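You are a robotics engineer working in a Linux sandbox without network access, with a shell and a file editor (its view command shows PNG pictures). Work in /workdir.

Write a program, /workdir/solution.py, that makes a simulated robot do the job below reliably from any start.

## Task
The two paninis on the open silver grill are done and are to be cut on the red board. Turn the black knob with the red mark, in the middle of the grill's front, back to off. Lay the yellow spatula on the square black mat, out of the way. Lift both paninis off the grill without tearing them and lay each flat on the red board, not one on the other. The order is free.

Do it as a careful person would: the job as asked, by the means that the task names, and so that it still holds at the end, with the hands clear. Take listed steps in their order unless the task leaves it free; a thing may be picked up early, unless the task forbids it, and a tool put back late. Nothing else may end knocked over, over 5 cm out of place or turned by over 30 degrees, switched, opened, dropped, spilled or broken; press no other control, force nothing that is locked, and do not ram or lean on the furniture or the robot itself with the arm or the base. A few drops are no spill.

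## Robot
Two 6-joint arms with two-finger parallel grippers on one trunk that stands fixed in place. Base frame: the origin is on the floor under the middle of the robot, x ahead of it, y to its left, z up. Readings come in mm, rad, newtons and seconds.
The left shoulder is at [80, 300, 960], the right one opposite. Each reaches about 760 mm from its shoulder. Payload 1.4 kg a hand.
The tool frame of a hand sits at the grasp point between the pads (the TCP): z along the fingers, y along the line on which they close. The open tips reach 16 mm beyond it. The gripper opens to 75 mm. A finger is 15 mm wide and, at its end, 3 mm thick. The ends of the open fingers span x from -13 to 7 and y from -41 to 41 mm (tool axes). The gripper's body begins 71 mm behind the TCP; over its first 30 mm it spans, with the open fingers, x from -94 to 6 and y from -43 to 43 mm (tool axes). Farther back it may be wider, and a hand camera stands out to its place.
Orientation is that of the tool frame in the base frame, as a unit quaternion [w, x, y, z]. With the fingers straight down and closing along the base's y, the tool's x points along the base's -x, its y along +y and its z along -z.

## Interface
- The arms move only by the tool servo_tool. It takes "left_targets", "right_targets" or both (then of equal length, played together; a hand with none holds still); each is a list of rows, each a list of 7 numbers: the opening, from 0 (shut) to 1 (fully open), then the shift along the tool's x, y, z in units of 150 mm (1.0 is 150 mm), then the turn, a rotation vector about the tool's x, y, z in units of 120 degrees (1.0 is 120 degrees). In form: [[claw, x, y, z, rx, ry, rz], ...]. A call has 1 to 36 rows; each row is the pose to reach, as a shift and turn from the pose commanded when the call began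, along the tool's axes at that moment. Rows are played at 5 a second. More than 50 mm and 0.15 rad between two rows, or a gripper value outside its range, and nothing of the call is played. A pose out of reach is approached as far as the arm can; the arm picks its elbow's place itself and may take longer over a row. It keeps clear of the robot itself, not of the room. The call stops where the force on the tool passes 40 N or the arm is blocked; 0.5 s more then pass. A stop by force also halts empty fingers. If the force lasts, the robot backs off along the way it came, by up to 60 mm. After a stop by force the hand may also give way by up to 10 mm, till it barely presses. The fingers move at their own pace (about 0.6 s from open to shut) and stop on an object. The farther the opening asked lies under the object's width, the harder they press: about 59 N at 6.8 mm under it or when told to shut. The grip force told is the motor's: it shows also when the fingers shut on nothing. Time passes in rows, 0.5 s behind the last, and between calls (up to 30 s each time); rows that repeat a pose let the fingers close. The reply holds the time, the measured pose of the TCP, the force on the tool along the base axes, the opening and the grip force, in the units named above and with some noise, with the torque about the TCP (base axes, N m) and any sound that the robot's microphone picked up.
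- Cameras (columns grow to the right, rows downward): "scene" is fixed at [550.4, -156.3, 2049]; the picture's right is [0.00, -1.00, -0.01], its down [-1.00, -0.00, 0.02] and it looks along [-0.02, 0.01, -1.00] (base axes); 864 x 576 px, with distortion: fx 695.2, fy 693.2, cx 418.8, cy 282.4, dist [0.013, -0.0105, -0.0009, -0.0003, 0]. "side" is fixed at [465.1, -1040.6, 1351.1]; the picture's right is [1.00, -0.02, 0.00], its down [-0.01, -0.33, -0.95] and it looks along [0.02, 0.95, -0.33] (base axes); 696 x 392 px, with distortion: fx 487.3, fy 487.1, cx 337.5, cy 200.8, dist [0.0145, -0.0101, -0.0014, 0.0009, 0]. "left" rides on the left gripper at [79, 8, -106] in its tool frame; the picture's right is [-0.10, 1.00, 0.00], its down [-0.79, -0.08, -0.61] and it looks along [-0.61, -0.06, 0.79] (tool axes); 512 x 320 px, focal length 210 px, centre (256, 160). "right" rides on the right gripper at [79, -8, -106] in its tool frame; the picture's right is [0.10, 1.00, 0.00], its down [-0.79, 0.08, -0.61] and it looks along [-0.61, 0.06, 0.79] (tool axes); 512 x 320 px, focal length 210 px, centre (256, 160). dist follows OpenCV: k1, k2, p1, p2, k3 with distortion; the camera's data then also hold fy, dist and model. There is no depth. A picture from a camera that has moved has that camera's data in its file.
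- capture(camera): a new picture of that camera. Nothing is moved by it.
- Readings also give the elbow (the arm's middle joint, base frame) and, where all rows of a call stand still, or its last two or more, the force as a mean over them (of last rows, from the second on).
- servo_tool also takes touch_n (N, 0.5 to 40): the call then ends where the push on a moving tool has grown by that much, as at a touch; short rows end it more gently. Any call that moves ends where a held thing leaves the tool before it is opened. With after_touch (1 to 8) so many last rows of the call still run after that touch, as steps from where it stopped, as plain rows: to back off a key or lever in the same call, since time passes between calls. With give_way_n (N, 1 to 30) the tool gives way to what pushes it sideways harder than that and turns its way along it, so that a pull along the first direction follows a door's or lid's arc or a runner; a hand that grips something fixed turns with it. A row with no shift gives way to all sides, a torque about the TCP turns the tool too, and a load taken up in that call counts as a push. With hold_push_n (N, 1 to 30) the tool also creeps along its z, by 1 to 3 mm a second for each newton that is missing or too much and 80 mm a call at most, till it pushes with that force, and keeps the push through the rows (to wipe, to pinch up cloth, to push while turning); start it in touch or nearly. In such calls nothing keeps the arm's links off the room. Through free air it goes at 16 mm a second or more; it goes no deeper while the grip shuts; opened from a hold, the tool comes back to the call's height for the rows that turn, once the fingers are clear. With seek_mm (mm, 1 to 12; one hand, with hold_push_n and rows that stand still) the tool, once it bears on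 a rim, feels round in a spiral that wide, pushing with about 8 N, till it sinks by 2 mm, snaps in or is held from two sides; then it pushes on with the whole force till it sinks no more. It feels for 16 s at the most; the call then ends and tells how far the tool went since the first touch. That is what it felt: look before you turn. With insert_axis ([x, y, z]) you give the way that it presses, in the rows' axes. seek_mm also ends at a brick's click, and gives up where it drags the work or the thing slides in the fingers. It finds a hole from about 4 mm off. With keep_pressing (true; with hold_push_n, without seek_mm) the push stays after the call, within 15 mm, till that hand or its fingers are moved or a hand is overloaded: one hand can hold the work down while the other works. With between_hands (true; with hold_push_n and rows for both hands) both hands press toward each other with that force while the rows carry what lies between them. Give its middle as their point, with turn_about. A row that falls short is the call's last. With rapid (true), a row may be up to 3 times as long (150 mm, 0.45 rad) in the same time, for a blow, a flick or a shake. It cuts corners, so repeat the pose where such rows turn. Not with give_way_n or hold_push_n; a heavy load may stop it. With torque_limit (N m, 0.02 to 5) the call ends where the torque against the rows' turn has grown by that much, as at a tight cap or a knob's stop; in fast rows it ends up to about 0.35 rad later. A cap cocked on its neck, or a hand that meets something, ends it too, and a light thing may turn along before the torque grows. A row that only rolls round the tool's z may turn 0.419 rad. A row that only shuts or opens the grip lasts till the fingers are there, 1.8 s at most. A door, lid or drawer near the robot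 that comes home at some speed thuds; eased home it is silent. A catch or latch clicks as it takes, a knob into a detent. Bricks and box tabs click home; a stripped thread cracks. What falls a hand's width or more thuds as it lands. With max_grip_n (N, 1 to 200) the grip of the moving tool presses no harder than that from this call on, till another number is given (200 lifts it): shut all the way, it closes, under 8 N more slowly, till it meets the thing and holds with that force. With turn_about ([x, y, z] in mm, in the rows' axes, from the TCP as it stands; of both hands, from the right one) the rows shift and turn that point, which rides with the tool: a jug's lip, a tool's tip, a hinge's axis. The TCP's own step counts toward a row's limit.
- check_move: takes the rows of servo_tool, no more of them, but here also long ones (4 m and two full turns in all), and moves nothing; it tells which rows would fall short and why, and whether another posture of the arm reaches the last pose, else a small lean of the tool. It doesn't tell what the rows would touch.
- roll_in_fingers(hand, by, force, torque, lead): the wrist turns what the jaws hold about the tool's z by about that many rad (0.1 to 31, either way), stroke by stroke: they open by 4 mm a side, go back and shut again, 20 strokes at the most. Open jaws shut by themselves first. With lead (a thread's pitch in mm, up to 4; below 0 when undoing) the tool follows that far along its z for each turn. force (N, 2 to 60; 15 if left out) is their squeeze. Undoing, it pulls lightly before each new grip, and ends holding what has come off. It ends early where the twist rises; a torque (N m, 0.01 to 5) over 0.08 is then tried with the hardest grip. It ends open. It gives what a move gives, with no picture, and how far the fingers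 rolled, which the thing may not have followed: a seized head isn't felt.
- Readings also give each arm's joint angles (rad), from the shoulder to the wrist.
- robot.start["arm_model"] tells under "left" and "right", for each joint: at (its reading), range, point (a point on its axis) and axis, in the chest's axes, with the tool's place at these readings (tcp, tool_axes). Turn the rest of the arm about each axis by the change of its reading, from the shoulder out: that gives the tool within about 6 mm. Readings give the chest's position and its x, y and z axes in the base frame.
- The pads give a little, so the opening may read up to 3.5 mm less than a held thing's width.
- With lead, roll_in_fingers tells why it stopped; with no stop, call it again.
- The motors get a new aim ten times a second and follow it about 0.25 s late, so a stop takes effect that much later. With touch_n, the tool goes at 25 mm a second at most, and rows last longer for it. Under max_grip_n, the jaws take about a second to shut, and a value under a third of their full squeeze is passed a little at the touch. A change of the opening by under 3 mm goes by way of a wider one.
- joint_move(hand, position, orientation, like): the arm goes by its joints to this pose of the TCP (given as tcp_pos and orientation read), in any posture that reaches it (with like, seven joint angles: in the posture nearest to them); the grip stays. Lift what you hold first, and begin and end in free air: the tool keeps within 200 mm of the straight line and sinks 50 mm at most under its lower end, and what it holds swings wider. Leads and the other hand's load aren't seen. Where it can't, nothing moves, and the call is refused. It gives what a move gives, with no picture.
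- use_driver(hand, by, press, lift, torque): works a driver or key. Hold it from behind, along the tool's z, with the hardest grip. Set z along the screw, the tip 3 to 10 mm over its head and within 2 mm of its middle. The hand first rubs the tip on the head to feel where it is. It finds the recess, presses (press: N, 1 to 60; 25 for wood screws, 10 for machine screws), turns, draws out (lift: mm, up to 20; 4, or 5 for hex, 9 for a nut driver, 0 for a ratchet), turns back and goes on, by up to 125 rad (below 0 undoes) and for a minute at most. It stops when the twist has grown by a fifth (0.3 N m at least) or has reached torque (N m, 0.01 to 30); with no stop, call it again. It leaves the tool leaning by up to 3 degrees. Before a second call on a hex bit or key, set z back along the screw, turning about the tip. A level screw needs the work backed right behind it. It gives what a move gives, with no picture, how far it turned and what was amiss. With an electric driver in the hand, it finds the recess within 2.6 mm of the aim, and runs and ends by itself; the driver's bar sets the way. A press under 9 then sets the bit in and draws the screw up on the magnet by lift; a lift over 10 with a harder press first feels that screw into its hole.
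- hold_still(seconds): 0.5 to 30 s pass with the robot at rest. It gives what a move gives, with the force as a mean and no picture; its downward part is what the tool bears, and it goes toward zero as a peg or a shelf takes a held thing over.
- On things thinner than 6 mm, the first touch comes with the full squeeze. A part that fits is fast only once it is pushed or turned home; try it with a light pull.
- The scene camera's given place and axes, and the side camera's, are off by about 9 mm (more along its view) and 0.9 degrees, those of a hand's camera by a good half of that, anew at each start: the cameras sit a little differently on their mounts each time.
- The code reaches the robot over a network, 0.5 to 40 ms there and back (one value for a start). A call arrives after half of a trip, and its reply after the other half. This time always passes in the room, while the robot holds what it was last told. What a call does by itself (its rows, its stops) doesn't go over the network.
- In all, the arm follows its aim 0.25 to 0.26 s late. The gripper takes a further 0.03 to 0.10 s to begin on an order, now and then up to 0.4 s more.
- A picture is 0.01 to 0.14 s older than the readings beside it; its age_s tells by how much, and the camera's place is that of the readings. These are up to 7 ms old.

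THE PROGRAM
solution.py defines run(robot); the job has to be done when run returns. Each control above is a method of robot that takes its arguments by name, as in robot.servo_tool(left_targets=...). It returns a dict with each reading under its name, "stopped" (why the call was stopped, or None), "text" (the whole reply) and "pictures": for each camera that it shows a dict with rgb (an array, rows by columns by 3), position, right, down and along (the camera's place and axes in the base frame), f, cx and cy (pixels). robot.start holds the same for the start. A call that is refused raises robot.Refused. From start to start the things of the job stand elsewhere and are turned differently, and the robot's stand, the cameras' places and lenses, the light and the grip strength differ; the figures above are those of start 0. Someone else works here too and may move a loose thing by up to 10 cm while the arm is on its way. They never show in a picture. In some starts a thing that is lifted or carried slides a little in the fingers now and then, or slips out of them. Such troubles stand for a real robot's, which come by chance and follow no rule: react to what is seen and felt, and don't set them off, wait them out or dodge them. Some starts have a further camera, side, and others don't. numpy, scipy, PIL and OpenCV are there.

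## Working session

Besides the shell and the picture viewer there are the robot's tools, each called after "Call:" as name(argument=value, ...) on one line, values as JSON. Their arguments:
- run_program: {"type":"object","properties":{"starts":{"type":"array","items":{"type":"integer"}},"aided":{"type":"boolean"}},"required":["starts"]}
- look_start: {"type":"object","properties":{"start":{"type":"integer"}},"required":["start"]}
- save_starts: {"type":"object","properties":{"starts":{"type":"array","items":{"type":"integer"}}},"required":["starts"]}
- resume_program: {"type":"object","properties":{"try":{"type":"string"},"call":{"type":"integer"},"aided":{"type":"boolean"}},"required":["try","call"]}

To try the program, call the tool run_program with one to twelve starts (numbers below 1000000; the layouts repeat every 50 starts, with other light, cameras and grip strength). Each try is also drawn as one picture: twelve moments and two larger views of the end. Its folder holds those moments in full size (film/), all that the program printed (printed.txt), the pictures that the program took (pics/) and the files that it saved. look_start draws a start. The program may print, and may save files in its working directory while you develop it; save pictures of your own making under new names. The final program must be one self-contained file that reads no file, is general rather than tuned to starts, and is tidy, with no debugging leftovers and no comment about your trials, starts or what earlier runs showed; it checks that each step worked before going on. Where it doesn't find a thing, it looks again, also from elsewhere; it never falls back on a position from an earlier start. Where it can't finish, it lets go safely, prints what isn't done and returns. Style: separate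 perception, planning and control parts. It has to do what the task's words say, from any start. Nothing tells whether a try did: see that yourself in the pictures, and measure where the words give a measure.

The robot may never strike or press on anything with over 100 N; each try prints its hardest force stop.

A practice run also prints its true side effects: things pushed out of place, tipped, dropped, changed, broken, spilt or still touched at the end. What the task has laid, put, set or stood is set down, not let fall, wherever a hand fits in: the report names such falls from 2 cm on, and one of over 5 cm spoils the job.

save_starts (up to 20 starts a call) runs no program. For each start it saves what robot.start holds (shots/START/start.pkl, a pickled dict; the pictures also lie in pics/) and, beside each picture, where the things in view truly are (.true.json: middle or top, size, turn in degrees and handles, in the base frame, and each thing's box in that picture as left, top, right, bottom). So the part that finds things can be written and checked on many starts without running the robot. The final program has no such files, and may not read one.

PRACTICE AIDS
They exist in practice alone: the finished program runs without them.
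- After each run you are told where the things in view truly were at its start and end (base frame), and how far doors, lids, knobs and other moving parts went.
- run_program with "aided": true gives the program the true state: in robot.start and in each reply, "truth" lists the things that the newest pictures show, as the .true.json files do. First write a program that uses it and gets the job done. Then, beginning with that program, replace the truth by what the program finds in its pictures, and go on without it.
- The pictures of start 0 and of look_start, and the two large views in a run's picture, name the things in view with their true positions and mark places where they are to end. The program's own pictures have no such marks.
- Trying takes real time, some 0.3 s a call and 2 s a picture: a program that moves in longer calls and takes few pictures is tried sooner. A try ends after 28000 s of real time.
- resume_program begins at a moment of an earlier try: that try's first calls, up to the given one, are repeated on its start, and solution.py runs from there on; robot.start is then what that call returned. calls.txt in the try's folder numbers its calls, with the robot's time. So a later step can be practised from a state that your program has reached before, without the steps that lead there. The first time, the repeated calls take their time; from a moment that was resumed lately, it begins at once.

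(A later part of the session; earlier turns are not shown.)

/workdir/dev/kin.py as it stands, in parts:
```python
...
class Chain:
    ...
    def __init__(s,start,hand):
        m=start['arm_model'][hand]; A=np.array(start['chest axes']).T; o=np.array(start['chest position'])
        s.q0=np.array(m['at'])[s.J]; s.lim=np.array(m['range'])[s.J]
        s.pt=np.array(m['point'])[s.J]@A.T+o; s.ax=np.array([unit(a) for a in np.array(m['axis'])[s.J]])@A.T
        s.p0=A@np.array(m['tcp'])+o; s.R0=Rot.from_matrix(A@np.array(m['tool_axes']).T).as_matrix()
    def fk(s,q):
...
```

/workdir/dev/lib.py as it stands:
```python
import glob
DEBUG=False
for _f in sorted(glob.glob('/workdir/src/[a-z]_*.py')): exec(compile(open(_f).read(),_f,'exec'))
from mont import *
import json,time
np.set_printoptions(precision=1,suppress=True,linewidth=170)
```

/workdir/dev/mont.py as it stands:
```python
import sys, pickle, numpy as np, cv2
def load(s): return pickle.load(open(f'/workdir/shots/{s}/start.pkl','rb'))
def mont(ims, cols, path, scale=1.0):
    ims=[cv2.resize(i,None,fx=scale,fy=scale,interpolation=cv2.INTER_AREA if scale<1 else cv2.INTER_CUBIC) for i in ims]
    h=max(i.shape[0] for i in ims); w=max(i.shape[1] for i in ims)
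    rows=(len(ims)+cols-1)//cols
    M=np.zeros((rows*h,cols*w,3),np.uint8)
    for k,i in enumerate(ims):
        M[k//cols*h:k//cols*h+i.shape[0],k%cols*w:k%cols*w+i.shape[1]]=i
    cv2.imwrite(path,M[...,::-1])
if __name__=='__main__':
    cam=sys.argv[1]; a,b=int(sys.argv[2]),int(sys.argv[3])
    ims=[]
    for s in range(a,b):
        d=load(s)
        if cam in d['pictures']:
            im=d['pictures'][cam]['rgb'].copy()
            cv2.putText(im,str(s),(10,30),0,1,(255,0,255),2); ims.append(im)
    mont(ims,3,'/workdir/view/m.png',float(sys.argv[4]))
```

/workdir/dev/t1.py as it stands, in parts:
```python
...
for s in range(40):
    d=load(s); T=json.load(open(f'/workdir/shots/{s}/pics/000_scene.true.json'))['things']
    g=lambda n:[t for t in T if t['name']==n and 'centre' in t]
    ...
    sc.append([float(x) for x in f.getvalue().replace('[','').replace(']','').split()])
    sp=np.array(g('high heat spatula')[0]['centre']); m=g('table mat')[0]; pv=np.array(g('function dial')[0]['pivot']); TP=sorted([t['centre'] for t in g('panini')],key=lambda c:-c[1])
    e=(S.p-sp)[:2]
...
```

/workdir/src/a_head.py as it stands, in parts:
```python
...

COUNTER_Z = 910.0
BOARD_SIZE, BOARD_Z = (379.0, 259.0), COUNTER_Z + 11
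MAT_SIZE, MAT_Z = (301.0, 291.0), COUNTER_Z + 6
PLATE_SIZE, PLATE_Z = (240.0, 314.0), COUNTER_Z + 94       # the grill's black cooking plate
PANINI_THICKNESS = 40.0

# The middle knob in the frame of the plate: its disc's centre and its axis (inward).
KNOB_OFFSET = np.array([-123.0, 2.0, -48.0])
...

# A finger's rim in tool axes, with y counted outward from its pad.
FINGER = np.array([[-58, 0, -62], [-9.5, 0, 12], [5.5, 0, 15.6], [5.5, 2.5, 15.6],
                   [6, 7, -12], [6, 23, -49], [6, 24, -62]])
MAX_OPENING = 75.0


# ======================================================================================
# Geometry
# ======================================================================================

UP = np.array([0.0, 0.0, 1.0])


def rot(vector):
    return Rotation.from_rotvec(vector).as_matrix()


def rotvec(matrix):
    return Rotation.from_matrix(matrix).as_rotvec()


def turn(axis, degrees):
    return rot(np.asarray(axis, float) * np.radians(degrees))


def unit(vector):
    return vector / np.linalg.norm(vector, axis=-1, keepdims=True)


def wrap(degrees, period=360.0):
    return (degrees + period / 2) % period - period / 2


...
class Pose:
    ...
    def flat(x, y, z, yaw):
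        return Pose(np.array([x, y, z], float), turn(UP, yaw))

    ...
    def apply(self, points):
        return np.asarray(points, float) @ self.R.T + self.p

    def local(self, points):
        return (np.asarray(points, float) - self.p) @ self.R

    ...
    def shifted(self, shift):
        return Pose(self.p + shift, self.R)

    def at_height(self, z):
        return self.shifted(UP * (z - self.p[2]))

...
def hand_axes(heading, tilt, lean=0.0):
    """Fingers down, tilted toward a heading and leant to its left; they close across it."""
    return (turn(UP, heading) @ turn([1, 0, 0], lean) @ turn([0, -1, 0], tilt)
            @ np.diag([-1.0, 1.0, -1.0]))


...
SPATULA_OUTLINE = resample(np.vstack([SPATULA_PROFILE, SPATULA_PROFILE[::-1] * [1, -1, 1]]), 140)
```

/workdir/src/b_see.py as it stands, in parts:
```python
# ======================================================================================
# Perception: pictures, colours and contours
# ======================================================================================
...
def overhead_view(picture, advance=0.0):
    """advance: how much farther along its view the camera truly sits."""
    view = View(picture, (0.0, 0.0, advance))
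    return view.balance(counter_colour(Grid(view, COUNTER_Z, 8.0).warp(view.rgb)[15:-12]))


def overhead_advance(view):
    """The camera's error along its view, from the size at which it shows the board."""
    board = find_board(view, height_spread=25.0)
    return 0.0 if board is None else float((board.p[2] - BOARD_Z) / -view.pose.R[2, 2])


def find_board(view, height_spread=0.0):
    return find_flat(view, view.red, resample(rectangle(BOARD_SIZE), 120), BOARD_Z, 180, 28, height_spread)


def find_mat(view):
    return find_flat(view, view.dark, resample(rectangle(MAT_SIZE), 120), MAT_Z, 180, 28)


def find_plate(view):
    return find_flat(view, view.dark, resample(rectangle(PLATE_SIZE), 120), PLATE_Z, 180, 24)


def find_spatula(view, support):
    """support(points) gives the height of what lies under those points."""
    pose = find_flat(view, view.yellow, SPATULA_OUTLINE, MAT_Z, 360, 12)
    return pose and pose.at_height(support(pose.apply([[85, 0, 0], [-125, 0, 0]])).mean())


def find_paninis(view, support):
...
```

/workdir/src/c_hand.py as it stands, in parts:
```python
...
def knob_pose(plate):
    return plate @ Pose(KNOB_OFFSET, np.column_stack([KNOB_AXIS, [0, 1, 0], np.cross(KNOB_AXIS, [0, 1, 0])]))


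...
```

View /workdir/view/m.png

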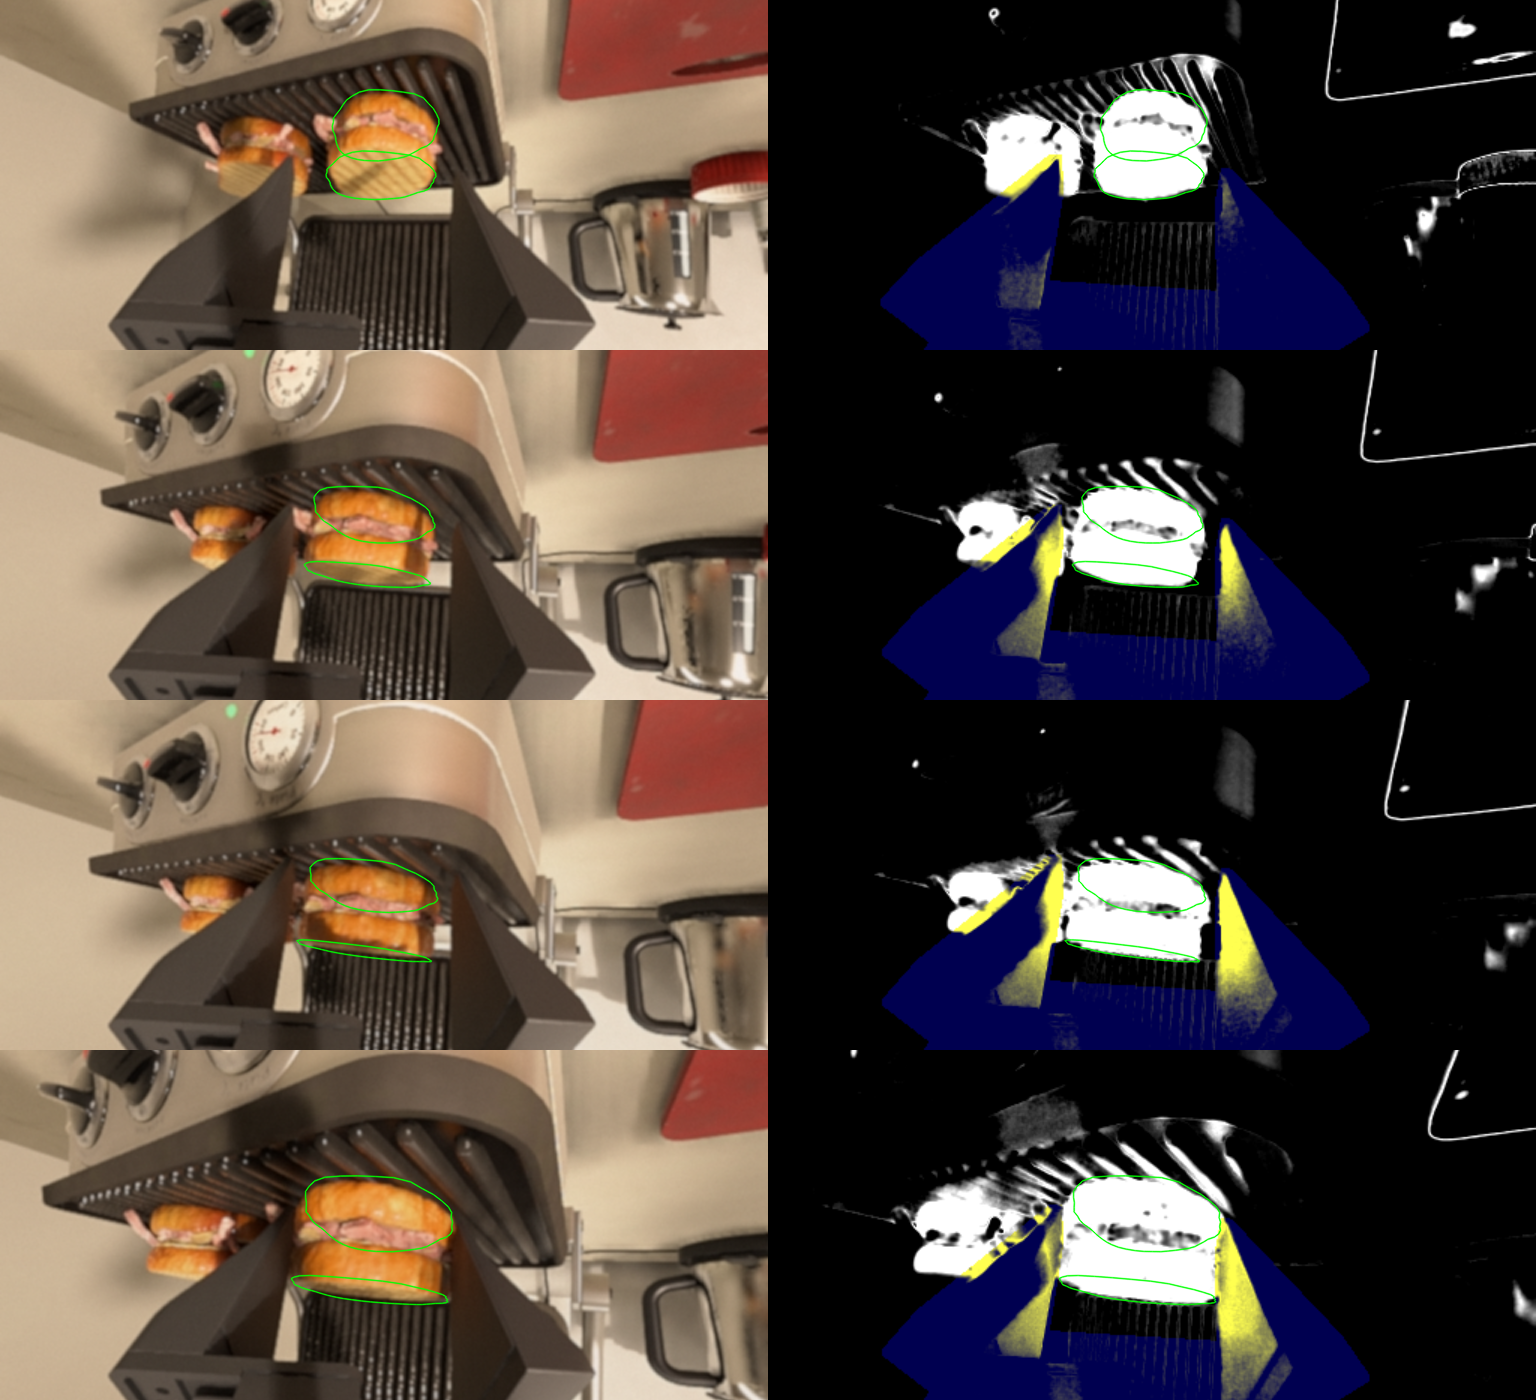

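```bash
cd /workdir && cat > src/d_plan.py <<'E'


# ======================================================================================
# Planning: reach, room and routes
# ======================================================================================

class Trouble(Exception):
    """A step did not work; the job lets go, looks again and carries on."""


class Kinematics:
    """An arm: a turning base, three joints that bend in one upright plane, and a wrist."""

    JOINTS = [0, 1, 3, 4, 5, 6]
    ELBOW_LIMIT = 0.55          # keeps clear of the stretched arm

    def __init__(self, start, hand):
        model = start["arm_model"][hand]
        chest = Pose(np.array(start["chest position"], float), np.array(start["chest axes"], float).T)
        self.rest = np.array(model["at"])[self.JOINTS]
        self.low, self.high = np.array(model["range"])[self.JOINTS].T
        self.low[2] = self.ELBOW_LIMIT
        self.points = chest.apply(model["point"])[self.JOINTS]
        self.axes = unit(np.array(model["axis"])[self.JOINTS]) @ chest.R.T
        self.tool = chest @ Pose(np.array(model["tcp"]), rot(rotvec(np.array(model["tool_axes"]).T)))
        self.hand_length = -self.tool.local(self.points[4])[2]
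        corners = np.vstack([self.points[1:4], self.tool.apply([0, 0, -self.hand_length])])
        self.links = np.linalg.norm(np.diff(corners, axis=0), axis=1)
        self.shoulder = np.array([np.linalg.norm((self.points[1] - self.points[0])[:2]), self.points[1, 2]])
        self.zero = self.rest - self._angles(self.tool)

    def _angles(self, tool):
        upper, fore, wrist = self.links
        fingers = tool.R[:, 2]
        x, y = (tool.p - self.hand_length * fingers - self.points[0])[:2]
        out, side = unit(np.array([[x, y, 0], [-y, x, 0]]))
        pitch = np.pi - np.arctan2(fingers @ out, -fingers[2])
        ahead, up = (np.array([np.hypot(x, y), tool.p[2] - self.hand_length * fingers[2]])
                     - self.shoulder - wrist * np.array([np.sin(pitch), np.cos(pitch)]))
        bend = np.arccos(np.clip((ahead ** 2 + up ** 2 - upper ** 2 - fore ** 2) / (2 * upper * fore), -1, 1))
        lean = np.arctan2(ahead, up) - np.arctan2(fore * np.sin(bend), upper + fore * np.cos(bend))
        pin = (out * np.cos(pitch) - UP * np.sin(pitch)) @ tool.R
        return np.array([np.arctan2(y, x), lean, bend, pitch - lean - bend,
                         np.arccos(fingers @ side), np.arctan2(-pin[1], pin[0])])

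    def solve(self, tool):
        return self._angles(tool) + self.zero

    def forward(self, angles):
        tool = self.tool
        for point, axis, change in reversed(list(zip(self.points, self.axes, angles - self.rest))):
            R = rot(axis * change)
            tool = Pose(point - R @ point, R) @ tool
        return tool

    def reaches(self, tools, slack=0.0):
        """Whether all joints stay that many rad inside their ranges."""
        return all(np.all(q > self.low + slack) and np.all(q < self.high - slack) for q in map(self.solve, tools))


@dataclass(frozen=True)
class Block:
    """An upright box with rounded corners, given by the middle of its top."""
    top: Pose
    size: tuple
    rounding: float = 0.0

    def distance(self, points):
        """Seen from above; negative inside."""
        beyond = np.abs(self.top.local(points)[:, :2]) - np.array(self.size) / 2 + self.rounding
        return (np.linalg.norm(np.maximum(beyond, 0), axis=1) + np.minimum(beyond.max(axis=1), 0)
                - self.rounding)


COUNTER = Block(Pose.flat(COUNTER_FRONT + 350, 0, COUNTER_Z, 0), (700, 3000))


def panini_block(panini):
    size = np.ptp(panini.outline, axis=0)[:2] + 4
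    return Block(panini.pose.shifted(UP * PANINI_THICKNESS), tuple(size), size[1] / 2)


@dataclass(frozen=True)
class Scene:
    plate: Pose = None
    board: Pose = None
    mat: Pose = None
    spatula: Pose = None
    paninis: tuple = ()

    @property
    def surfaces(self):
        known = ((self.plate, PLATE_SIZE), (self.board, BOARD_SIZE), (self.mat, MAT_SIZE))
        return [COUNTER] + [Block(pose, size) for pose, size in known if pose]

    @property
    def obstacles(self):
        blocks = self.surfaces + [panini_block(panini) for panini in self.paninis]
        if self.plate:
            blocks += [Block(self.plate @ Pose.flat(*top, 0), size) for top, size in GRILL_PARTS]
        if self.spatula:
            blocks += [Block(self.spatula @ Pose.flat(*top, 0), size) for top, size in SPATULA_PARTS]
        return blocks

    def support(self, points):
        """The height of the surface under each point."""
        return np.max([np.where(block.distance(points) < 0, block.top.p[2], COUNTER_Z)
                       for block in self.surfaces], axis=0)

    def without(self, panini):
        return replace(self, paninis=tuple(other for other in self.paninis if other is not panini))


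def finger_tips(opening):
    """Shapes are spheres in tool axes: x, y, z and radius."""
    return np.array([[x, side * opening / 2, z, 2] for x, _, z in FINGER[1:3] for side in (1, -1)])


def hand_body(hand):
    flanks = np.array([[6, 48, -15, 2], [6, 62, -55, 2], [-58, 62, -62, 2], [-94, 43, -71, 2], [0, 38, -100, 6]])
    camera = [79, 8 if hand == "left" else -8, -106, 15]
    return np.vstack([flanks, flanks * [1, -1, 1, 1], camera, [40, 0, -106, 8], [0, 0, -166, 45]])


def rise(tool, shape, obstacles, margin):
    """How far the tool must go up for its shape to clear the obstacles; negative if it does."""
    points, reach = tool.apply(shape[:, :3]), shape[:, 3] + margin
    return max(np.where(block.distance(points) < reach, block.top.p[2] + reach - points[:, 2], -np.inf).max()
               for block in obstacles)


def plan_route(kinematics, start, goal, shape, obstacles, margin):
    """The joints' straight way between two poses, raised just enough to pass over everything."""
    first, last = kinematics.solve(start), kinematics.solve(goal)
    count = 3 + int(np.abs(last - first).max() / 0.02)
    way = [kinematics.forward(angles) for angles in np.linspace(first, last, count)]
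    places = np.array([tool.p for tool in way])
    needed = places[:, 2] + [max(rise(tool, shape, obstacles, margin), 0) for tool in way]
    travelled = np.r_[0, np.cumsum(np.linalg.norm(np.diff(places[:, :2], axis=0), axis=1) + 2)]
    heights = (needed - 1.2 * np.abs(travelled[:, None] - travelled)).max(axis=1)
    route = [tool.at_height(z) for tool, z in zip(way, heights)]
    return route + [goal] if kinematics.reaches(route[1:], -0.12) else None


# ======================================================================================
# Planning: grasps and places
# ======================================================================================

def knob_view(knob):
    """A tool pose from which the camera looks along the knob's axis."""
    R = knob.R @ hand_axes(0, 50)
    return Pose(knob.apply([-62, 0, 0]), R)


def knob_grasp(knob, angle, standoff=0.0):
    """The pads on both flanks of the bar, with the camera under the knob when it is off."""
    R = knob.R @ turn([1, 0, 0], angle) @ hand_axes(0, 90 - KNOB_SLANT)
    return Pose(knob.apply([-KNOB_TIP_GAP - standoff, 0, 0]) - R @ [-2, 0, 14], R)


@dataclass(frozen=True)
class Transfer:
    """Which hand takes the spatula, and how it holds it in the spatula's frame."""
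    hand: str
    hold: Pose
    goal: Pose


def spatula_holds():
    """Across the neck, near its centre of mass; the most upright first."""
    options = itertools.product((0, 180), (0, 15, 30, 45), (0, 12, -12, 20, -20))
    for heading, tilt, lean in sorted(options, key=lambda option: 0.3 * option[1] + abs(option[2])):
        R = hand_axes(heading, tilt, lean)
        yield Pose(SPATULA_NECK - R @ [-2, 0, 2], R)


def spatula_view(tool):
    return tool.shifted(25 * UP - 45 * tool.R[:, 2])


def laid_spatula(scene, x, y, yaw):
    pose = Pose.flat(x, y, 0, yaw)
    return pose.at_height(scene.support(pose.apply(SPATULA_FEET)).mean())


def spatula_margin(spatula, mat):
    """How far the spatula's outline stays inside the mat."""
    return -Block(mat, MAT_SIZE).distance(spatula.apply(SPATULA_OUTLINE)).max()


def mat_places(scene):
    """Along a diagonal, where the whole spatula fits; those clear of the counter's edge first."""
    places = []
    for skew, corner in itertools.product((0, 8, -8), (45, 135, 225, 315)):
        yaw = scene.mat.yaw + corner + skew
        places.append(laid_spatula(scene, *(scene.mat.p - 12 * turn(UP, yaw)[:, 0])[:2], yaw))
    return sorted(places, key=lambda place: COUNTER.distance(place.apply(SPATULA_FEET)).max() > 0)


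def relay_places(scene):
    """Places between the shoulders where one hand can leave the spatula for the other."""
    def free(place):
        outline = place.apply(SPATULA_OUTLINE)
        feet = place.apply(SPATULA_FEET)
        return (COUNTER.distance(outline).max() < -5
                and all(np.abs(block.distance(feet)).min() > 25 for block in scene.surfaces)
                and all(panini_block(panini).distance(outline).min() > 30 for panini in scene.paninis))

    spots = sorted(itertools.product(range(420, 541, 30), range(-60, 121, 30)),
                   key=lambda spot: np.hypot(spot[0] - 480, spot[1] - 20))
    return list(filter(free, (laid_spatula(scene, x, y, yaw) for x, y in spots for yaw in range(0, 360, 20))))


def spatula_transfers(scene, arms, start, goals, slack):
    obstacles = replace(scene, spatula=None).obstacles

    def possible(hand, tool):
        return (arms[hand].reaches([tool, spatula_view(tool), tool.shifted(45 * UP)], slack)
                and rise(tool, hand_body(hand), obstacles, 10) < 0)

    for hold, hand in itertools.product(spatula_holds(), arms):
        if possible(hand, start @ hold):
            yield from (Transfer(hand, hold, goal) for goal in goals if possible(hand, goal @ hold))


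def plan_spatula(scene, arms):
    """Straight to the mat if one hand reaches both; else to where the other hand can take over."""
    def direct(start, slack):
        return next(spatula_transfers(scene, arms, start, goals, slack), None)

    goals = mat_places(scene)
    return direct(scene.spatula, 0.05) or next(
        (transfer for transfer in spatula_transfers(scene, arms, scene.spatula, relay_places(scene), 0.1)
         if direct(transfer.goal, 0.2)), None)


@dataclass(frozen=True)
class Pinch:
    """A hold on one end of a panini, which is wider in the middle than the gripper opens."""
    hand: str
    heading: float          # from the panini's length axis
    tilt: float

    def tool(self, panini, short):
        """With the TCP that far short of the middle and the fingertips just off the ground."""
        frame = panini @ Pose.flat(0, 0, 0, self.heading)
        R = hand_axes(0, self.tilt)
        return frame @ Pose(np.array([-short, 0, PINCH_TIP_GAP - (R @ FINGER[2])[2]]), R)

    def view(self, panini):
        return self.tool(panini, 95).shifted(25 * UP)


def plan_pinch(scene, arms, panini):
    obstacles = scene.without(panini).obstacles
    options = itertools.product((0, 7, -7, 14, -14, 25, -25), (45, 40, 50, 55, 60, 65, 70, 30, 20))
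    options = sorted(options, key=lambda option: 0.8 * abs(option[0]) + abs(option[1] - 45))
    for (skew, tilt), end, hand in itertools.product(options, (0, 180), arms):
        pinch = Pinch(hand, end + skew, tilt)
        way = [pinch.view(panini.pose), pinch.tool(panini.pose, 70), pinch.tool(panini.pose, PINCH_PUSH)]
        if (arms[hand].reaches(way + [way[-1].shifted(PANINI_LIFT * UP)], 0.03)
                and all(rise(tool, hand_body(hand), obstacles, 6) < 0 for tool in way)):
            return pinch
    return None


def panini_margin(panini, scene):
    """How far a panini stays inside the board and away from the other things on it."""
    footprint = panini.footprint
    others = [block for block in scene.without(panini).obstacles if block.top.p[2] > BOARD_Z]
    return min([-Block(scene.board, BOARD_SIZE).distance(footprint).max()]
               + [block.distance(footprint).min() for block in others])


def plan_serving(scene, kinematics, panini, pinch):
    """Where on the board the held panini goes, and with which tilt of the hand.

    The first takes the far half, so that the second is not carried over it.
    """
    obstacles, board = scene.obstacles, Block(scene.board, BOARD_SIZE)
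    empty = all(board.distance(other.footprint).min() > 0 for other in scene.paninis)
    wish = scene.board.p + (np.array([65, 20, 0]) if empty else np.array([-75, -15, 0]))
    spots = scene.board.apply(list(itertools.product(range(-130, 131, 10), range(-70, 71, 10), [0])))

    def cost(place):
        margin = panini_margin(replace(panini, pose=place), scene)
        awkward = 0.1 * np.linalg.norm(place.p - wish) + 0.1 * abs(wrap(place.yaw + pinch.heading + 30))
        return awkward - min(margin, 40) if margin > 8 else np.inf

    places = [Pose.flat(*spot, heading - pinch.heading) for spot in spots[::2] for heading in range(-60, 61, 15)]
    for price, place in sorted(zip(map(cost, places), places), key=lambda pair: pair[0]):
        if price == np.inf:
            break
        for tilt in sorted(range(25, 61, 5), key=lambda tilt: abs(tilt - pinch.tilt - 1))[:5]:
            tool = replace(pinch, tilt=tilt).tool(place, PINCH_SEAT)
            if (kinematics.reaches([tool, tool.shifted(60 * UP)], 0.05)
                    and rise(tool, hand_body(pinch.hand), obstacles, 12) < 0):
                return tool
    return None
E
python3 - <<'E'
a=open('/workdir/src/a_head.py').read()
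a=a.replace('COUNTER_Z = 910.0\n','COUNTER_FRONT, COUNTER_Z = 315.0, 910.0\n')
a=a.replace('''# The middle knob in''','''# The grill's casing with its knobs, and its open lid: middle of the top and size, from the plate.
GRILL_PARTS = (((0, 0, -20), (286, 334)), ((210, 0, 330), (170, 390)))

# The middle knob in''')
a=a.replace('''# A finger's rim''','''SPATULA_PARTS = (((-45, 0, 35), (220, 28)), ((105, 0, 12), (100, 74)))
SPATULA_FEET = np.array([[85.0, 0, 0], [-135.0, 0, 0]])
SPATULA_NECK = np.array([-10.0, 0, 27.0])

# A finger's rim''')
a=a.replace('''MAX_OPENING = 75.0
''','''MAX_OPENING = 75.0

# How the things are held.
KNOB_SLANT = 20.0           # degrees between the fingers and the knob's axis
KNOB_TIP_GAP = 6.0          # from the fingertips to the knob's disc
PINCH_TIP_GAP = 5.0         # from the fingertips to what a panini lies on
PINCH_SEAT = 42.0           # from the TCP to a panini's middle once it fills the open jaws
PINCH_PUSH = 30.0           # the hand goes on to here, so that it surely does
PANINI_LIFT = 45.0
KNOB_GRIP, SPATULA_GRIP, PANINI_GRIP = 20.0, 30.0, 8.0      # N
''')
open('/workdir/src/a_head.py','w').write(a)
b=open('/workdir/src/b_see.py').read()
b=b.replace("pose.apply([[85, 0, 0], [-125, 0, 0]])","pose.apply(SPATULA_FEET)")
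open('/workdir/src/b_see.py','w').write(b)
E
cd dev && cat > t5.py <<'E'
exec(open('lib.py').read())
def quat(q): return Rotation.from_quat([q[1],q[2],q[3],q[0]]).as_matrix()
def desc(tool,k): 
    z=tool.R[:,2]; return f"{tool.p} q={np.round(k.solve(tool),2).tolist()}"
for s in range(int(sys.argv[1]),int(sys.argv[2])):
    d=load(s); arms={h:Kinematics(d,h) for h in ('right','left')}
    if s==0:
        for h,k in arms.items():
            q=k.rest+np.random.uniform(-.4,.4,6); print(k.links,k.hand_length,k.shoulder,np.round(k.zero,3).tolist(),np.round(k.solve(k.forward(q))-q,4).tolist())
    v=overhead_view(d['pictures']['scene']); v=overhead_view(d['pictures']['scene'],overhead_advance(v))
    T=json.load(open(f'/workdir/shots/{s}/pics/000_scene.true.json'))['things']; pv=[t for t in T if t['name']=='function dial'][0]['pivot']
    e=(np.array(pv)-knob_pose(find_plate(v)).p)*[1,1,0]; v.pose=v.pose.shifted(e)
    sc=Scene(find_plate(v),find_board(v),find_mat(v)); sc=replace(sc,spatula=find_spatula(v,sc.support),paninis=tuple(sorted(find_paninis(v,sc.support),key=lambda p:-p.pose.p[1])))
    K=knob_pose(sc.plate); way=[knob_view(K)]+[knob_grasp(K,a,o) for a in (85,40,-12) for o in (0,30)]
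    print(s,'knob',arms['right'].reaches(way,0.03),round(rise(knob_grasp(K,-10),hand_body('right'),[COUNTER],0)),end=' ')
    t=time.time(); 
    for i in range(2):
        tr=plan_spatula(sc,arms)
        if not tr: print('NONE',end=' '); break
        z=tr.hold.R[:,2]; print(tr.hand[0],f"t{np.degrees(np.arcsin(abs(z[0]))):.0f} l{np.degrees(np.arcsin(abs(tr.hold.R[2,1]))):.0f}",tr.goal.p.round(),round(tr.goal.yaw),end=' | ')
        sc=replace(sc,spatula=tr.goal)
        if spatula_margin(tr.goal,sc.mat)>0: break
    print(f'{time.time()-t:.1f}s',end=' ');t=time.time()
    for p in sc.paninis:
        pi=plan_pinch(sc,arms,p)
        if not pi: print('NOPINCH',end=' '); continue
        sc=sc.without(p); tool=plan_serving(sc,arms[pi.hand],p,pi)
        hd=np.degrees(np.arctan2(tool.R[1,2],tool.R[0,2])); c=tool.p+42*turn(UP,hd)[:,0]
        q=replace(p,pose=Pose.flat(c[0],c[1],921,hd-pi.heading)); sc=replace(sc,paninis=sc.paninis+(q,))
        print(pi.heading,pi.tilt,(q.pose.p-sc.board.p)[:2].round(),round(hd),round(np.degrees(np.arccos(-tool.R[2,2]))),round(panini_margin(q,sc)),end=' | ')
    print(f'{time.time()-t:.1f}s')
E
python3 t5.py 0 20
```

```text
[264.  252.3  85.9] 166.30980930036105 [ 20. 960.] [0.108, 0.119, 0.174, -0.293, 0.001, 0.108] [-0.1693, 0.012, -0.007, -0.0572, -0.1902, -0.1004]
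[264.  252.2  86.1] 166.27697606018478 [ 20. 960.] [-0.008, 0.157, 0.131, -0.288, 0.009, -0.009] [-0.4107, -0.0113, 0.0202, -0.0141, 0.4009, -0.4138]
0 knob True -24 r t0 l20 [480.   0. 918.] 100 | l t30 l0 [589. 147. 916.] 133 | 0.2s 0 45 [60. 19.] -30 45 61 | 0 50 [-80. -19.] -45 45 43 | 0.8s
1 knob True -24 r t15 l12 [480.  30. 918.] 80 | r t45 l0 [440. 211. 916.] 35 | 0.1s 0 45 [60. 21.] -30 45 61 | 0 50 [-80. -21.] -45 45 43 | 0.8s
2 knob True -24 r t15 l12 [480.   0. 918.] 80 | r t45 l0 [471. 181. 916.] 65 | 0.2s 0 45 [60. 21.] -30 45 61 | 0 50 [-80. -21.] -45 45 42 | 0.8s
3 knob True -24 r t0 l20 [480.   0. 916.] 140 | l t30 l0 [533. 231. 916.] 133 | 0.2s 0 45 [60. 20.] -30 45 62 | 0 50 [-80. -19.] -45 45 43 | 0.9s
4 knob True -24 r t0 l20 [480.   0. 918.] 100 | l t30 l0 [475. 147. 916.] 127 | 0.2s 0 45 [60. 20.] -30 45 60 | 0 50 [-80. -20.] -45 45 42 | 1.2s
5 knob True -24 r t0 l20 [480.   0. 916.] 120 | l t30 l0 [549. 250. 916.] -177 | 0.2s 0 45 [60. 20.] -30 45 59 | 0 45 [-80. -20.] -45 45 42 | 1.0s
6 knob True -24 r t0 l20 [480.   0. 916.] 140 | l t30 l0 [545. 208. 916.] 179 | 0.2s 0 45 [60. 20.] -30 45 62 | 0 50 [-80. -19.] -45 45 44 | 0.9s
7 knob True -24 r t0 l20 [480.   0. 918.] 100 | l t30 l0 [493. 157. 916.] 134 | 0.2s 0 45 [60. 20.] -30 45 61 | 0 50 [-80. -20.] -45 45 41 | 1.2s
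8 knob True -24 r t0 l20 [480.   0. 916.] 120 | l t30 l0 [583. 239. 916.] 150 | 0.2s 0 45 [60. 20.] -30 45 59 | 0 50 [-80. -20.] -45 45 40 | 0.9s
9 knob True -24 r t0 l20 [480.   0. 918.] 100 | l t30 l0 [500. 167. 916.] 135 | 0.1s 0 45 [60. 19.] -30 45 62 | 0 50 [-80. -19.] -45 45 43 | 0.8s
10 knob True -24 r t15 l12 [480.   0. 918.] 80 | r t45 l0 [479. 196. 916.] 64 | 0.1s 0 45 [60. 20.] -30 45 60 | 0 50 [-80. -20.] -30 50 39 | 0.9s
11 knob True -24 r t0 l20 [480.   0. 916.] 120 | l t30 l0 [547. 236. 916.] -168 | 0.2s 0 45 [60. 20.] -30 45 61 | 0 50 [-80. -19.] -45 45 40 | 0.9s
12 knob True -24 r t15 l12 [480.   0. 918.] 60 | r t45 l0 [506. 188. 916.] 37 | 0.2s 0 45 [60. 21.] -30 45 60 | 0 50 [-80. -21.] -45 45 42 | 0.9s
13 knob True -24 r t0 l20 [480.   0. 918.] 100 | l t30 l0 [485. 187. 916.] 149 | 0.2s 0 45 [60. 20.] -30 45 59 | 0 50 [-80. -20.] -45 45 41 | 0.9s
14 knob True -24 r t15 l12 [480.   0. 918.] 80 | l t45 l0 [560. 235. 916.] 163 | 0.2s 0 45 [60. 20.] -30 45 59 | 0 50 [-80. -20.] -45 45 43 | 0.9s
15 knob True -24 r t0 l20 [480.   0. 916.] 100 | l t30 l0 [539. 261. 916.] 113 | 0.2s 0 45 [60. 20.] -30 45 61 | 0 50 [-80. -20.] -45 45 43 | 0.9s
16 knob True -24 r t15 l12 [450.  30. 918.] 60 | l t0 l12 [473. 204. 916.] 36 | 0.1s 0 45 [60. 21.] -30 45 58 | 0 50 [-80. -21.] -45 45 40 | 0.8s
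17 knob True -24 r t0 l20 [480.   0. 916.] 140 | l t30 l0 [588. 174. 916.] -164 | 0.1s 0 45 [60. 19.] -30 45 59 | 0 50 [-80. -19.] -45 45 41 | 0.8s
18 knob True -24 r t0 l20 [450.  30. 918.] 100 | l t30 l0 [490. 234. 916.] 160 | 0.2s 0 45 [60. 21.] -30 45 55 | 0 50 [-80. -21.] -45 45 41 | 0.9s
19 knob True -24 r t0 l20 [480.   0. 918.] 100 | l t30 l0 [551. 188. 916.] 137 | 0.1s 0 45 [60. 20.] -30 45 55 | 0 50 [-80. -20.] -45 45 39 | 0.9s
```

```bash
cd /workdir && python3 - <<'E'
s=open('src/d_plan.py').read()
s=s.replace('''        self.hand_length = -self.tool.local(self.points[4])[2]
        corners = np.vstack([self.points[1:4], self.tool.apply([0, 0, -self.hand_length])])
''','''        self.wrist = np.r_[self.tool.local(self.points[5])[:2], self.tool.local(self.points[4])[2]]
        corners = np.vstack([self.points[1:4], self.tool.apply(self.wrist)])
''')
s=s.replace('''        x, y = (tool.p - self.hand_length * fingers - self.points[0])[:2]
''','''        x, y, z = tool.apply(self.wrist) - self.points[0] * [1, 1, 0]
''')
s=s.replace('''        ahead, up = (np.array([np.hypot(x, y), tool.p[2] - self.hand_length * fingers[2]])
                     - self.shoulder - wrist * np.array([np.sin(pitch), np.cos(pitch)]))
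''','''        ahead, up = [np.hypot(x, y), z] - self.shoulder - wrist * np.array([np.sin(pitch), np.cos(pitch)])
''')
s=s.replace('[0, 0, -166, 45]','[-44, 0, -166, 50]')
open('src/d_plan.py','w').write(s)
E
cd dev && sed -i 's/k.hand_length/k.wrist/' t5.py && python3 t5.py 0 40
```

```text
[264.  252.3  74. ] [ -44.    -0.  -166.3] [ 20. 960.] [-0.0, 0.0, 0.24, -0.24, 0.0, -0.0] [-0.0, -0.0, 0.0, -0.0, -0.0, -0.0]
[264.  252.2  74. ] [ -44.     0.  -166.3] [ 20. 960.] [-0.007, 0.0, 0.24, -0.24, 0.009, -0.009] [0.0317, -0.0, 0.0001, -0.0001, 0.7514, -0.3323]
0 knob True -24 r t0 l20 [480. -30. 918.] 100 | l t45 l0 [588. 146. 916.] 125 | 0.1s 0 50 [60. 19.] -30 45 61 | 7 55 [-80. -19.] -30 50 40 | 0.8s
1 knob True -24 r t0 l20 [450.  30. 918.] 120 | l t30 l0 [457. 208. 916.] 125 | 0.1s 0 45 [60. 21.] -30 45 61 | 7 55 [-80. -21.] -30 50 40 | 0.8s
2 knob True -24 r t45 l12 [471. 181. 916.] 65 | 0.0s 0 50 [60. 21.] -30 45 61 | 14 55 [-80. -21.] -30 50 42 | 0.8s
3 knob True -24 r t0 l20 [480.   0. 916.] 140 | l t30 l0 [533. 231. 916.] 133 | 0.1s 0 50 [60. 20.] -30 45 62 | 14 55 [-80. -19.] -30 50 43 | 0.8s
4 knob True -24 r t45 l12 [459. 149. 916.] 37 | 0.0s 0 50 [60. 20.] -30 45 60 | 7 55 [-80. -20.] -30 50 40 | 0.8s
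5 knob True -24 r t0 l20 [480.  30. 916.] 140 | l t30 l0 [549. 250. 916.] -177 | 0.1s 0 45 [50. 10.] -30 45 69 | 7 55 [-90. -30.] -30 50 36 | 0.8s
6 knob True -24 r t0 l20 [480.   0. 916.] 140 | l t30 l0 [545. 208. 916.] 179 | 0.1s 0 50 [60. 20.] -30 45 62 | 14 55 [-80. -19.] -30 50 43 | 0.8s
7 knob True -24 r t45 l12 [476. 157. 916.] 44 | 0.0s 0 50 [60. 20.] -30 45 61 | 14 55 [-80. -20.] -30 50 41 | 0.8s
8 knob True -24 r t0 l20 [480.   0. 916.] 120 | l t30 l0 [583. 241. 916.] 158 | 0.1s 0 50 [60. 20.] -30 45 59 | 7 55 [-80. -20.] -45 45 43 | 0.8s
9 knob True -24 r t45 l12 [484. 166. 916.] 53 | 0.0s 0 50 [60. 19.] -30 45 62 | 7 55 [-80. -19.] -30 50 40 | 0.8s
10 knob True -24 r t0 l20 [480.   0. 918.] 120 | l t30 l0 [495. 202. 916.] 154 | 0.1s 0 50 [60. 20.] -30 45 60 | 7 55 [-80. -20.] -30 50 41 | 0.8s
11 knob True -24 r t0 l20 [480.   0. 916.] 120 | l t30 l0 [547. 236. 916.] -168 | 0.1s 0 50 [60. 20.] -15 45 65 | 14 55 [-90.  -9.] -45 50 43 | 0.8s
12 knob True -24 r t0 l20 [450.  30. 918.] 120 | l t30 l0 [522. 185. 916.] 119 | 0.1s 0 45 [60. 21.] -30 45 60 | 7 55 [-80. -21.] -30 50 40 | 0.8s
13 knob True -24 r t0 l20 [480.   0. 918.] 120 | l t30 l0 [485. 187. 916.] 149 | 0.1s 0 50 [60. 20.] -30 45 59 | 7 55 [-80. -20.] -45 45 43 | 0.8s
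14 knob True -24 r t0 l20 [480.   0. 916.] 120 | l t30 l0 [560. 235. 916.] 163 | 0.1s 0 50 [60. 20.] -30 45 59 | 7 55 [-80. -20.] -30 50 41 | 0.8s
15 knob True -24 r t0 l20 [480.  30. 916.] 140 | l t30 l0 [545. 276. 916.] -157 | 0.1s 0 45 [60. 20.] -15 45 66 | 7 55 [-80. -20.] -45 45 40 | 0.8s
16 knob True -24 r t0 l20 [450.  30. 918.] 120 | l t30 l0 [490. 202. 916.] 126 | 0.1s 0 45 [60. 21.] -30 45 58 | 7 55 [-80. -21.] -45 45 42 | 0.8s
17 knob True -24 r t0 l20 [480.   0. 916.] 140 | l t45 l0 [588. 174. 916.] -164 | 0.1s 0 50 [60. 19.] -30 45 59 | 7 55 [-80. -19.] -45 45 43 | 0.8s
18 knob True -24 r t0 l20 [450.  30. 918.] 120 | l t30 l0 [490. 234. 916.] 160 | 0.1s 0 50 [60. 21.] -30 45 55 | 7 55 [-80. -21.] -45 45 42 | 0.8s
19 knob True -24 r t0 l20 [480.   0. 918.] 120 | l t30 l0 [551. 188. 916.] 137 | 0.2s 0 50 [60. 20.] -30 45 55 | 7 55 [-80. -20.] -45 45 41 | 0.8s
20 knob True -24 r t45 l12 [434. 143. 916.] 67 | 0.0s 0 45 [60. 20.] -30 45 61 | 7 55 [-80. -21.] -30 50 40 | 0.8s
21 knob True -24 r t45 l12 [477. 155. 916.] 47 | 0.0s 0 50 [60. 20.] -30 45 61 | 14 55 [-80. -20.] -30 50 41 | 0.8s
22 knob True -24 r t0 l20 [510.   0. 918.] 140 | l t45 l0 [583. 132. 916.] 126 | 0.1s 0 50 [60. 19.] -30 45 63 | 7 55 [-80. -18.] -30 50 41 | 0.8s
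23 knob True -24 r t0 l20 [480.   0. 916.] 140 | l t45 l0 [580. 165. 916.] 160 | 0.1s 0 50 [60. 20.] -30 45 59 | 7 55 [-80. -21.] -30 50 40 | 0.8s
24 knob True -24 r t0 l20 [480.   0. 916.] 140 | l t30 l0 [486. 244. 916.] 148 | 0.1s 0 45 [60. 21.] -30 45 61 | 14 55 [-80. -21.] -30 50 43 | 0.8s
25 knob True -24 r t30 l20 [418. 117. 916.] 49 | 0.0s 0 50 [60. 20.] -30 45 62 | 14 60 [-80. -20.] -30 50 43 | 0.8s
26 knob True -24 r t45 l12 [418. 166. 916.] 44 | 0.0s 0 50 [60. 20.] -30 45 61 | 14 55 [-80. -20.] -30 50 40 | 0.8s
27 knob True -24 r t0 l20 [480. -60. 916.] 100 | l t45 l0 [538. 203. 916.] 133 | 0.2s 0 50 [60. 20.] -30 45 62 | 14 60 [-80. -20.] -30 50 42 | 1.0s
28 knob True -24 r t0 l20 [450.   0. 918.] 100 | l t30 l0 [546. 201. 916.] 138 | 0.1s 0 50 [60. 20.] -30 45 60 | 7 55 [-80. -21.] -30 50 40 | 0.8s
29 knob True -24 r t0 l20 [480. -30. 916.] 120 | l t45 l0 [549. 225. 916.] 139 | 0.1s 0 50 [60. 20.] -30 45 60 | 14 55 [-80. -20.] -30 50 40 | 0.8s
30 knob True -24 r t0 l20 [480.   0. 918.] 120 | l t30 l0 [472. 154. 916.] 119 | 0.1s 0 50 [60. 20.] -30 45 60 | 7 55 [-80. -20.] -30 50 40 | 0.8s
31 knob True -24 r t0 l20 [480.   0. 916.] 120 | l t30 l0 [505. 271. 916.] -174 | 0.1s 0 45 [60. 20.] -15 45 64 | 14 50 [-90. -10.] -45 50 44 | 0.8s
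32 knob True -24 r t30 l20 [449. 109. 916.] 116 | 0.0s 0 50 [60. 21.] -30 45 60 | 7 60 [-80. -22.] -30 50 42 | 0.8s
33 knob True -24 r t0 l20 [480.   0. 916.] 140 | l t30 l0 [513. 214. 916.] 116 | 0.1s 0 50 [60. 20.] -30 45 58 | 7 55 [-80. -20.] -30 50 39 | 0.8s
34 knob True -24 r t0 l20 [480.   0. 918.] 120 | l t45 l0 [576. 147. 916.] 129 | 0.1s 0 50 [60. 20.] -30 45 56 | 14 55 [-80. -20.] -30 50 40 | 0.8s
35 knob True -24 r t0 l20 [480.   0. 916.] 140 | l t30 l0 [522. 218. 916.] 176 | 0.1s 0 50 [60. 20.] -30 45 60 | 7 55 [-80. -20.] -30 50 40 | 0.8s
36 knob True -24 r t0 l20 [480.   0. 918.] 120 | l t30 l0 [537. 152. 916.] 120 | 0.1s 0 50 [60. 19.] -30 45 57 | 7 55 [-80. -19.] -45 45 39 | 0.8s
37 knob True -24 r t0 l20 [480.   0. 916.] 140 | l t30 l0 [562. 196. 916.] 133 | 0.1s 0 50 [60. 20.] -30 45 61 | 7 55 [-80. -20.] -30 50 39 | 0.8s
38 knob True -24 r t0 l20 [480.   0. 918.] 120 | l t30 l0 [538. 149. 916.] 131 | 0.1s 0 50 [60. 20.] -30 45 61 | 7 55 [-80. -20.] -30 50 39 | 0.8s
39 knob True -24 r t0 l20 [480.   0. 918.] 120 | l t30 l0 [520. 198. 916.] 152 | 0.2s 0 45 [60. 20.] -30 45 61 | 7 55 [-80. -21.] -30 50 39 | 0.8s
```

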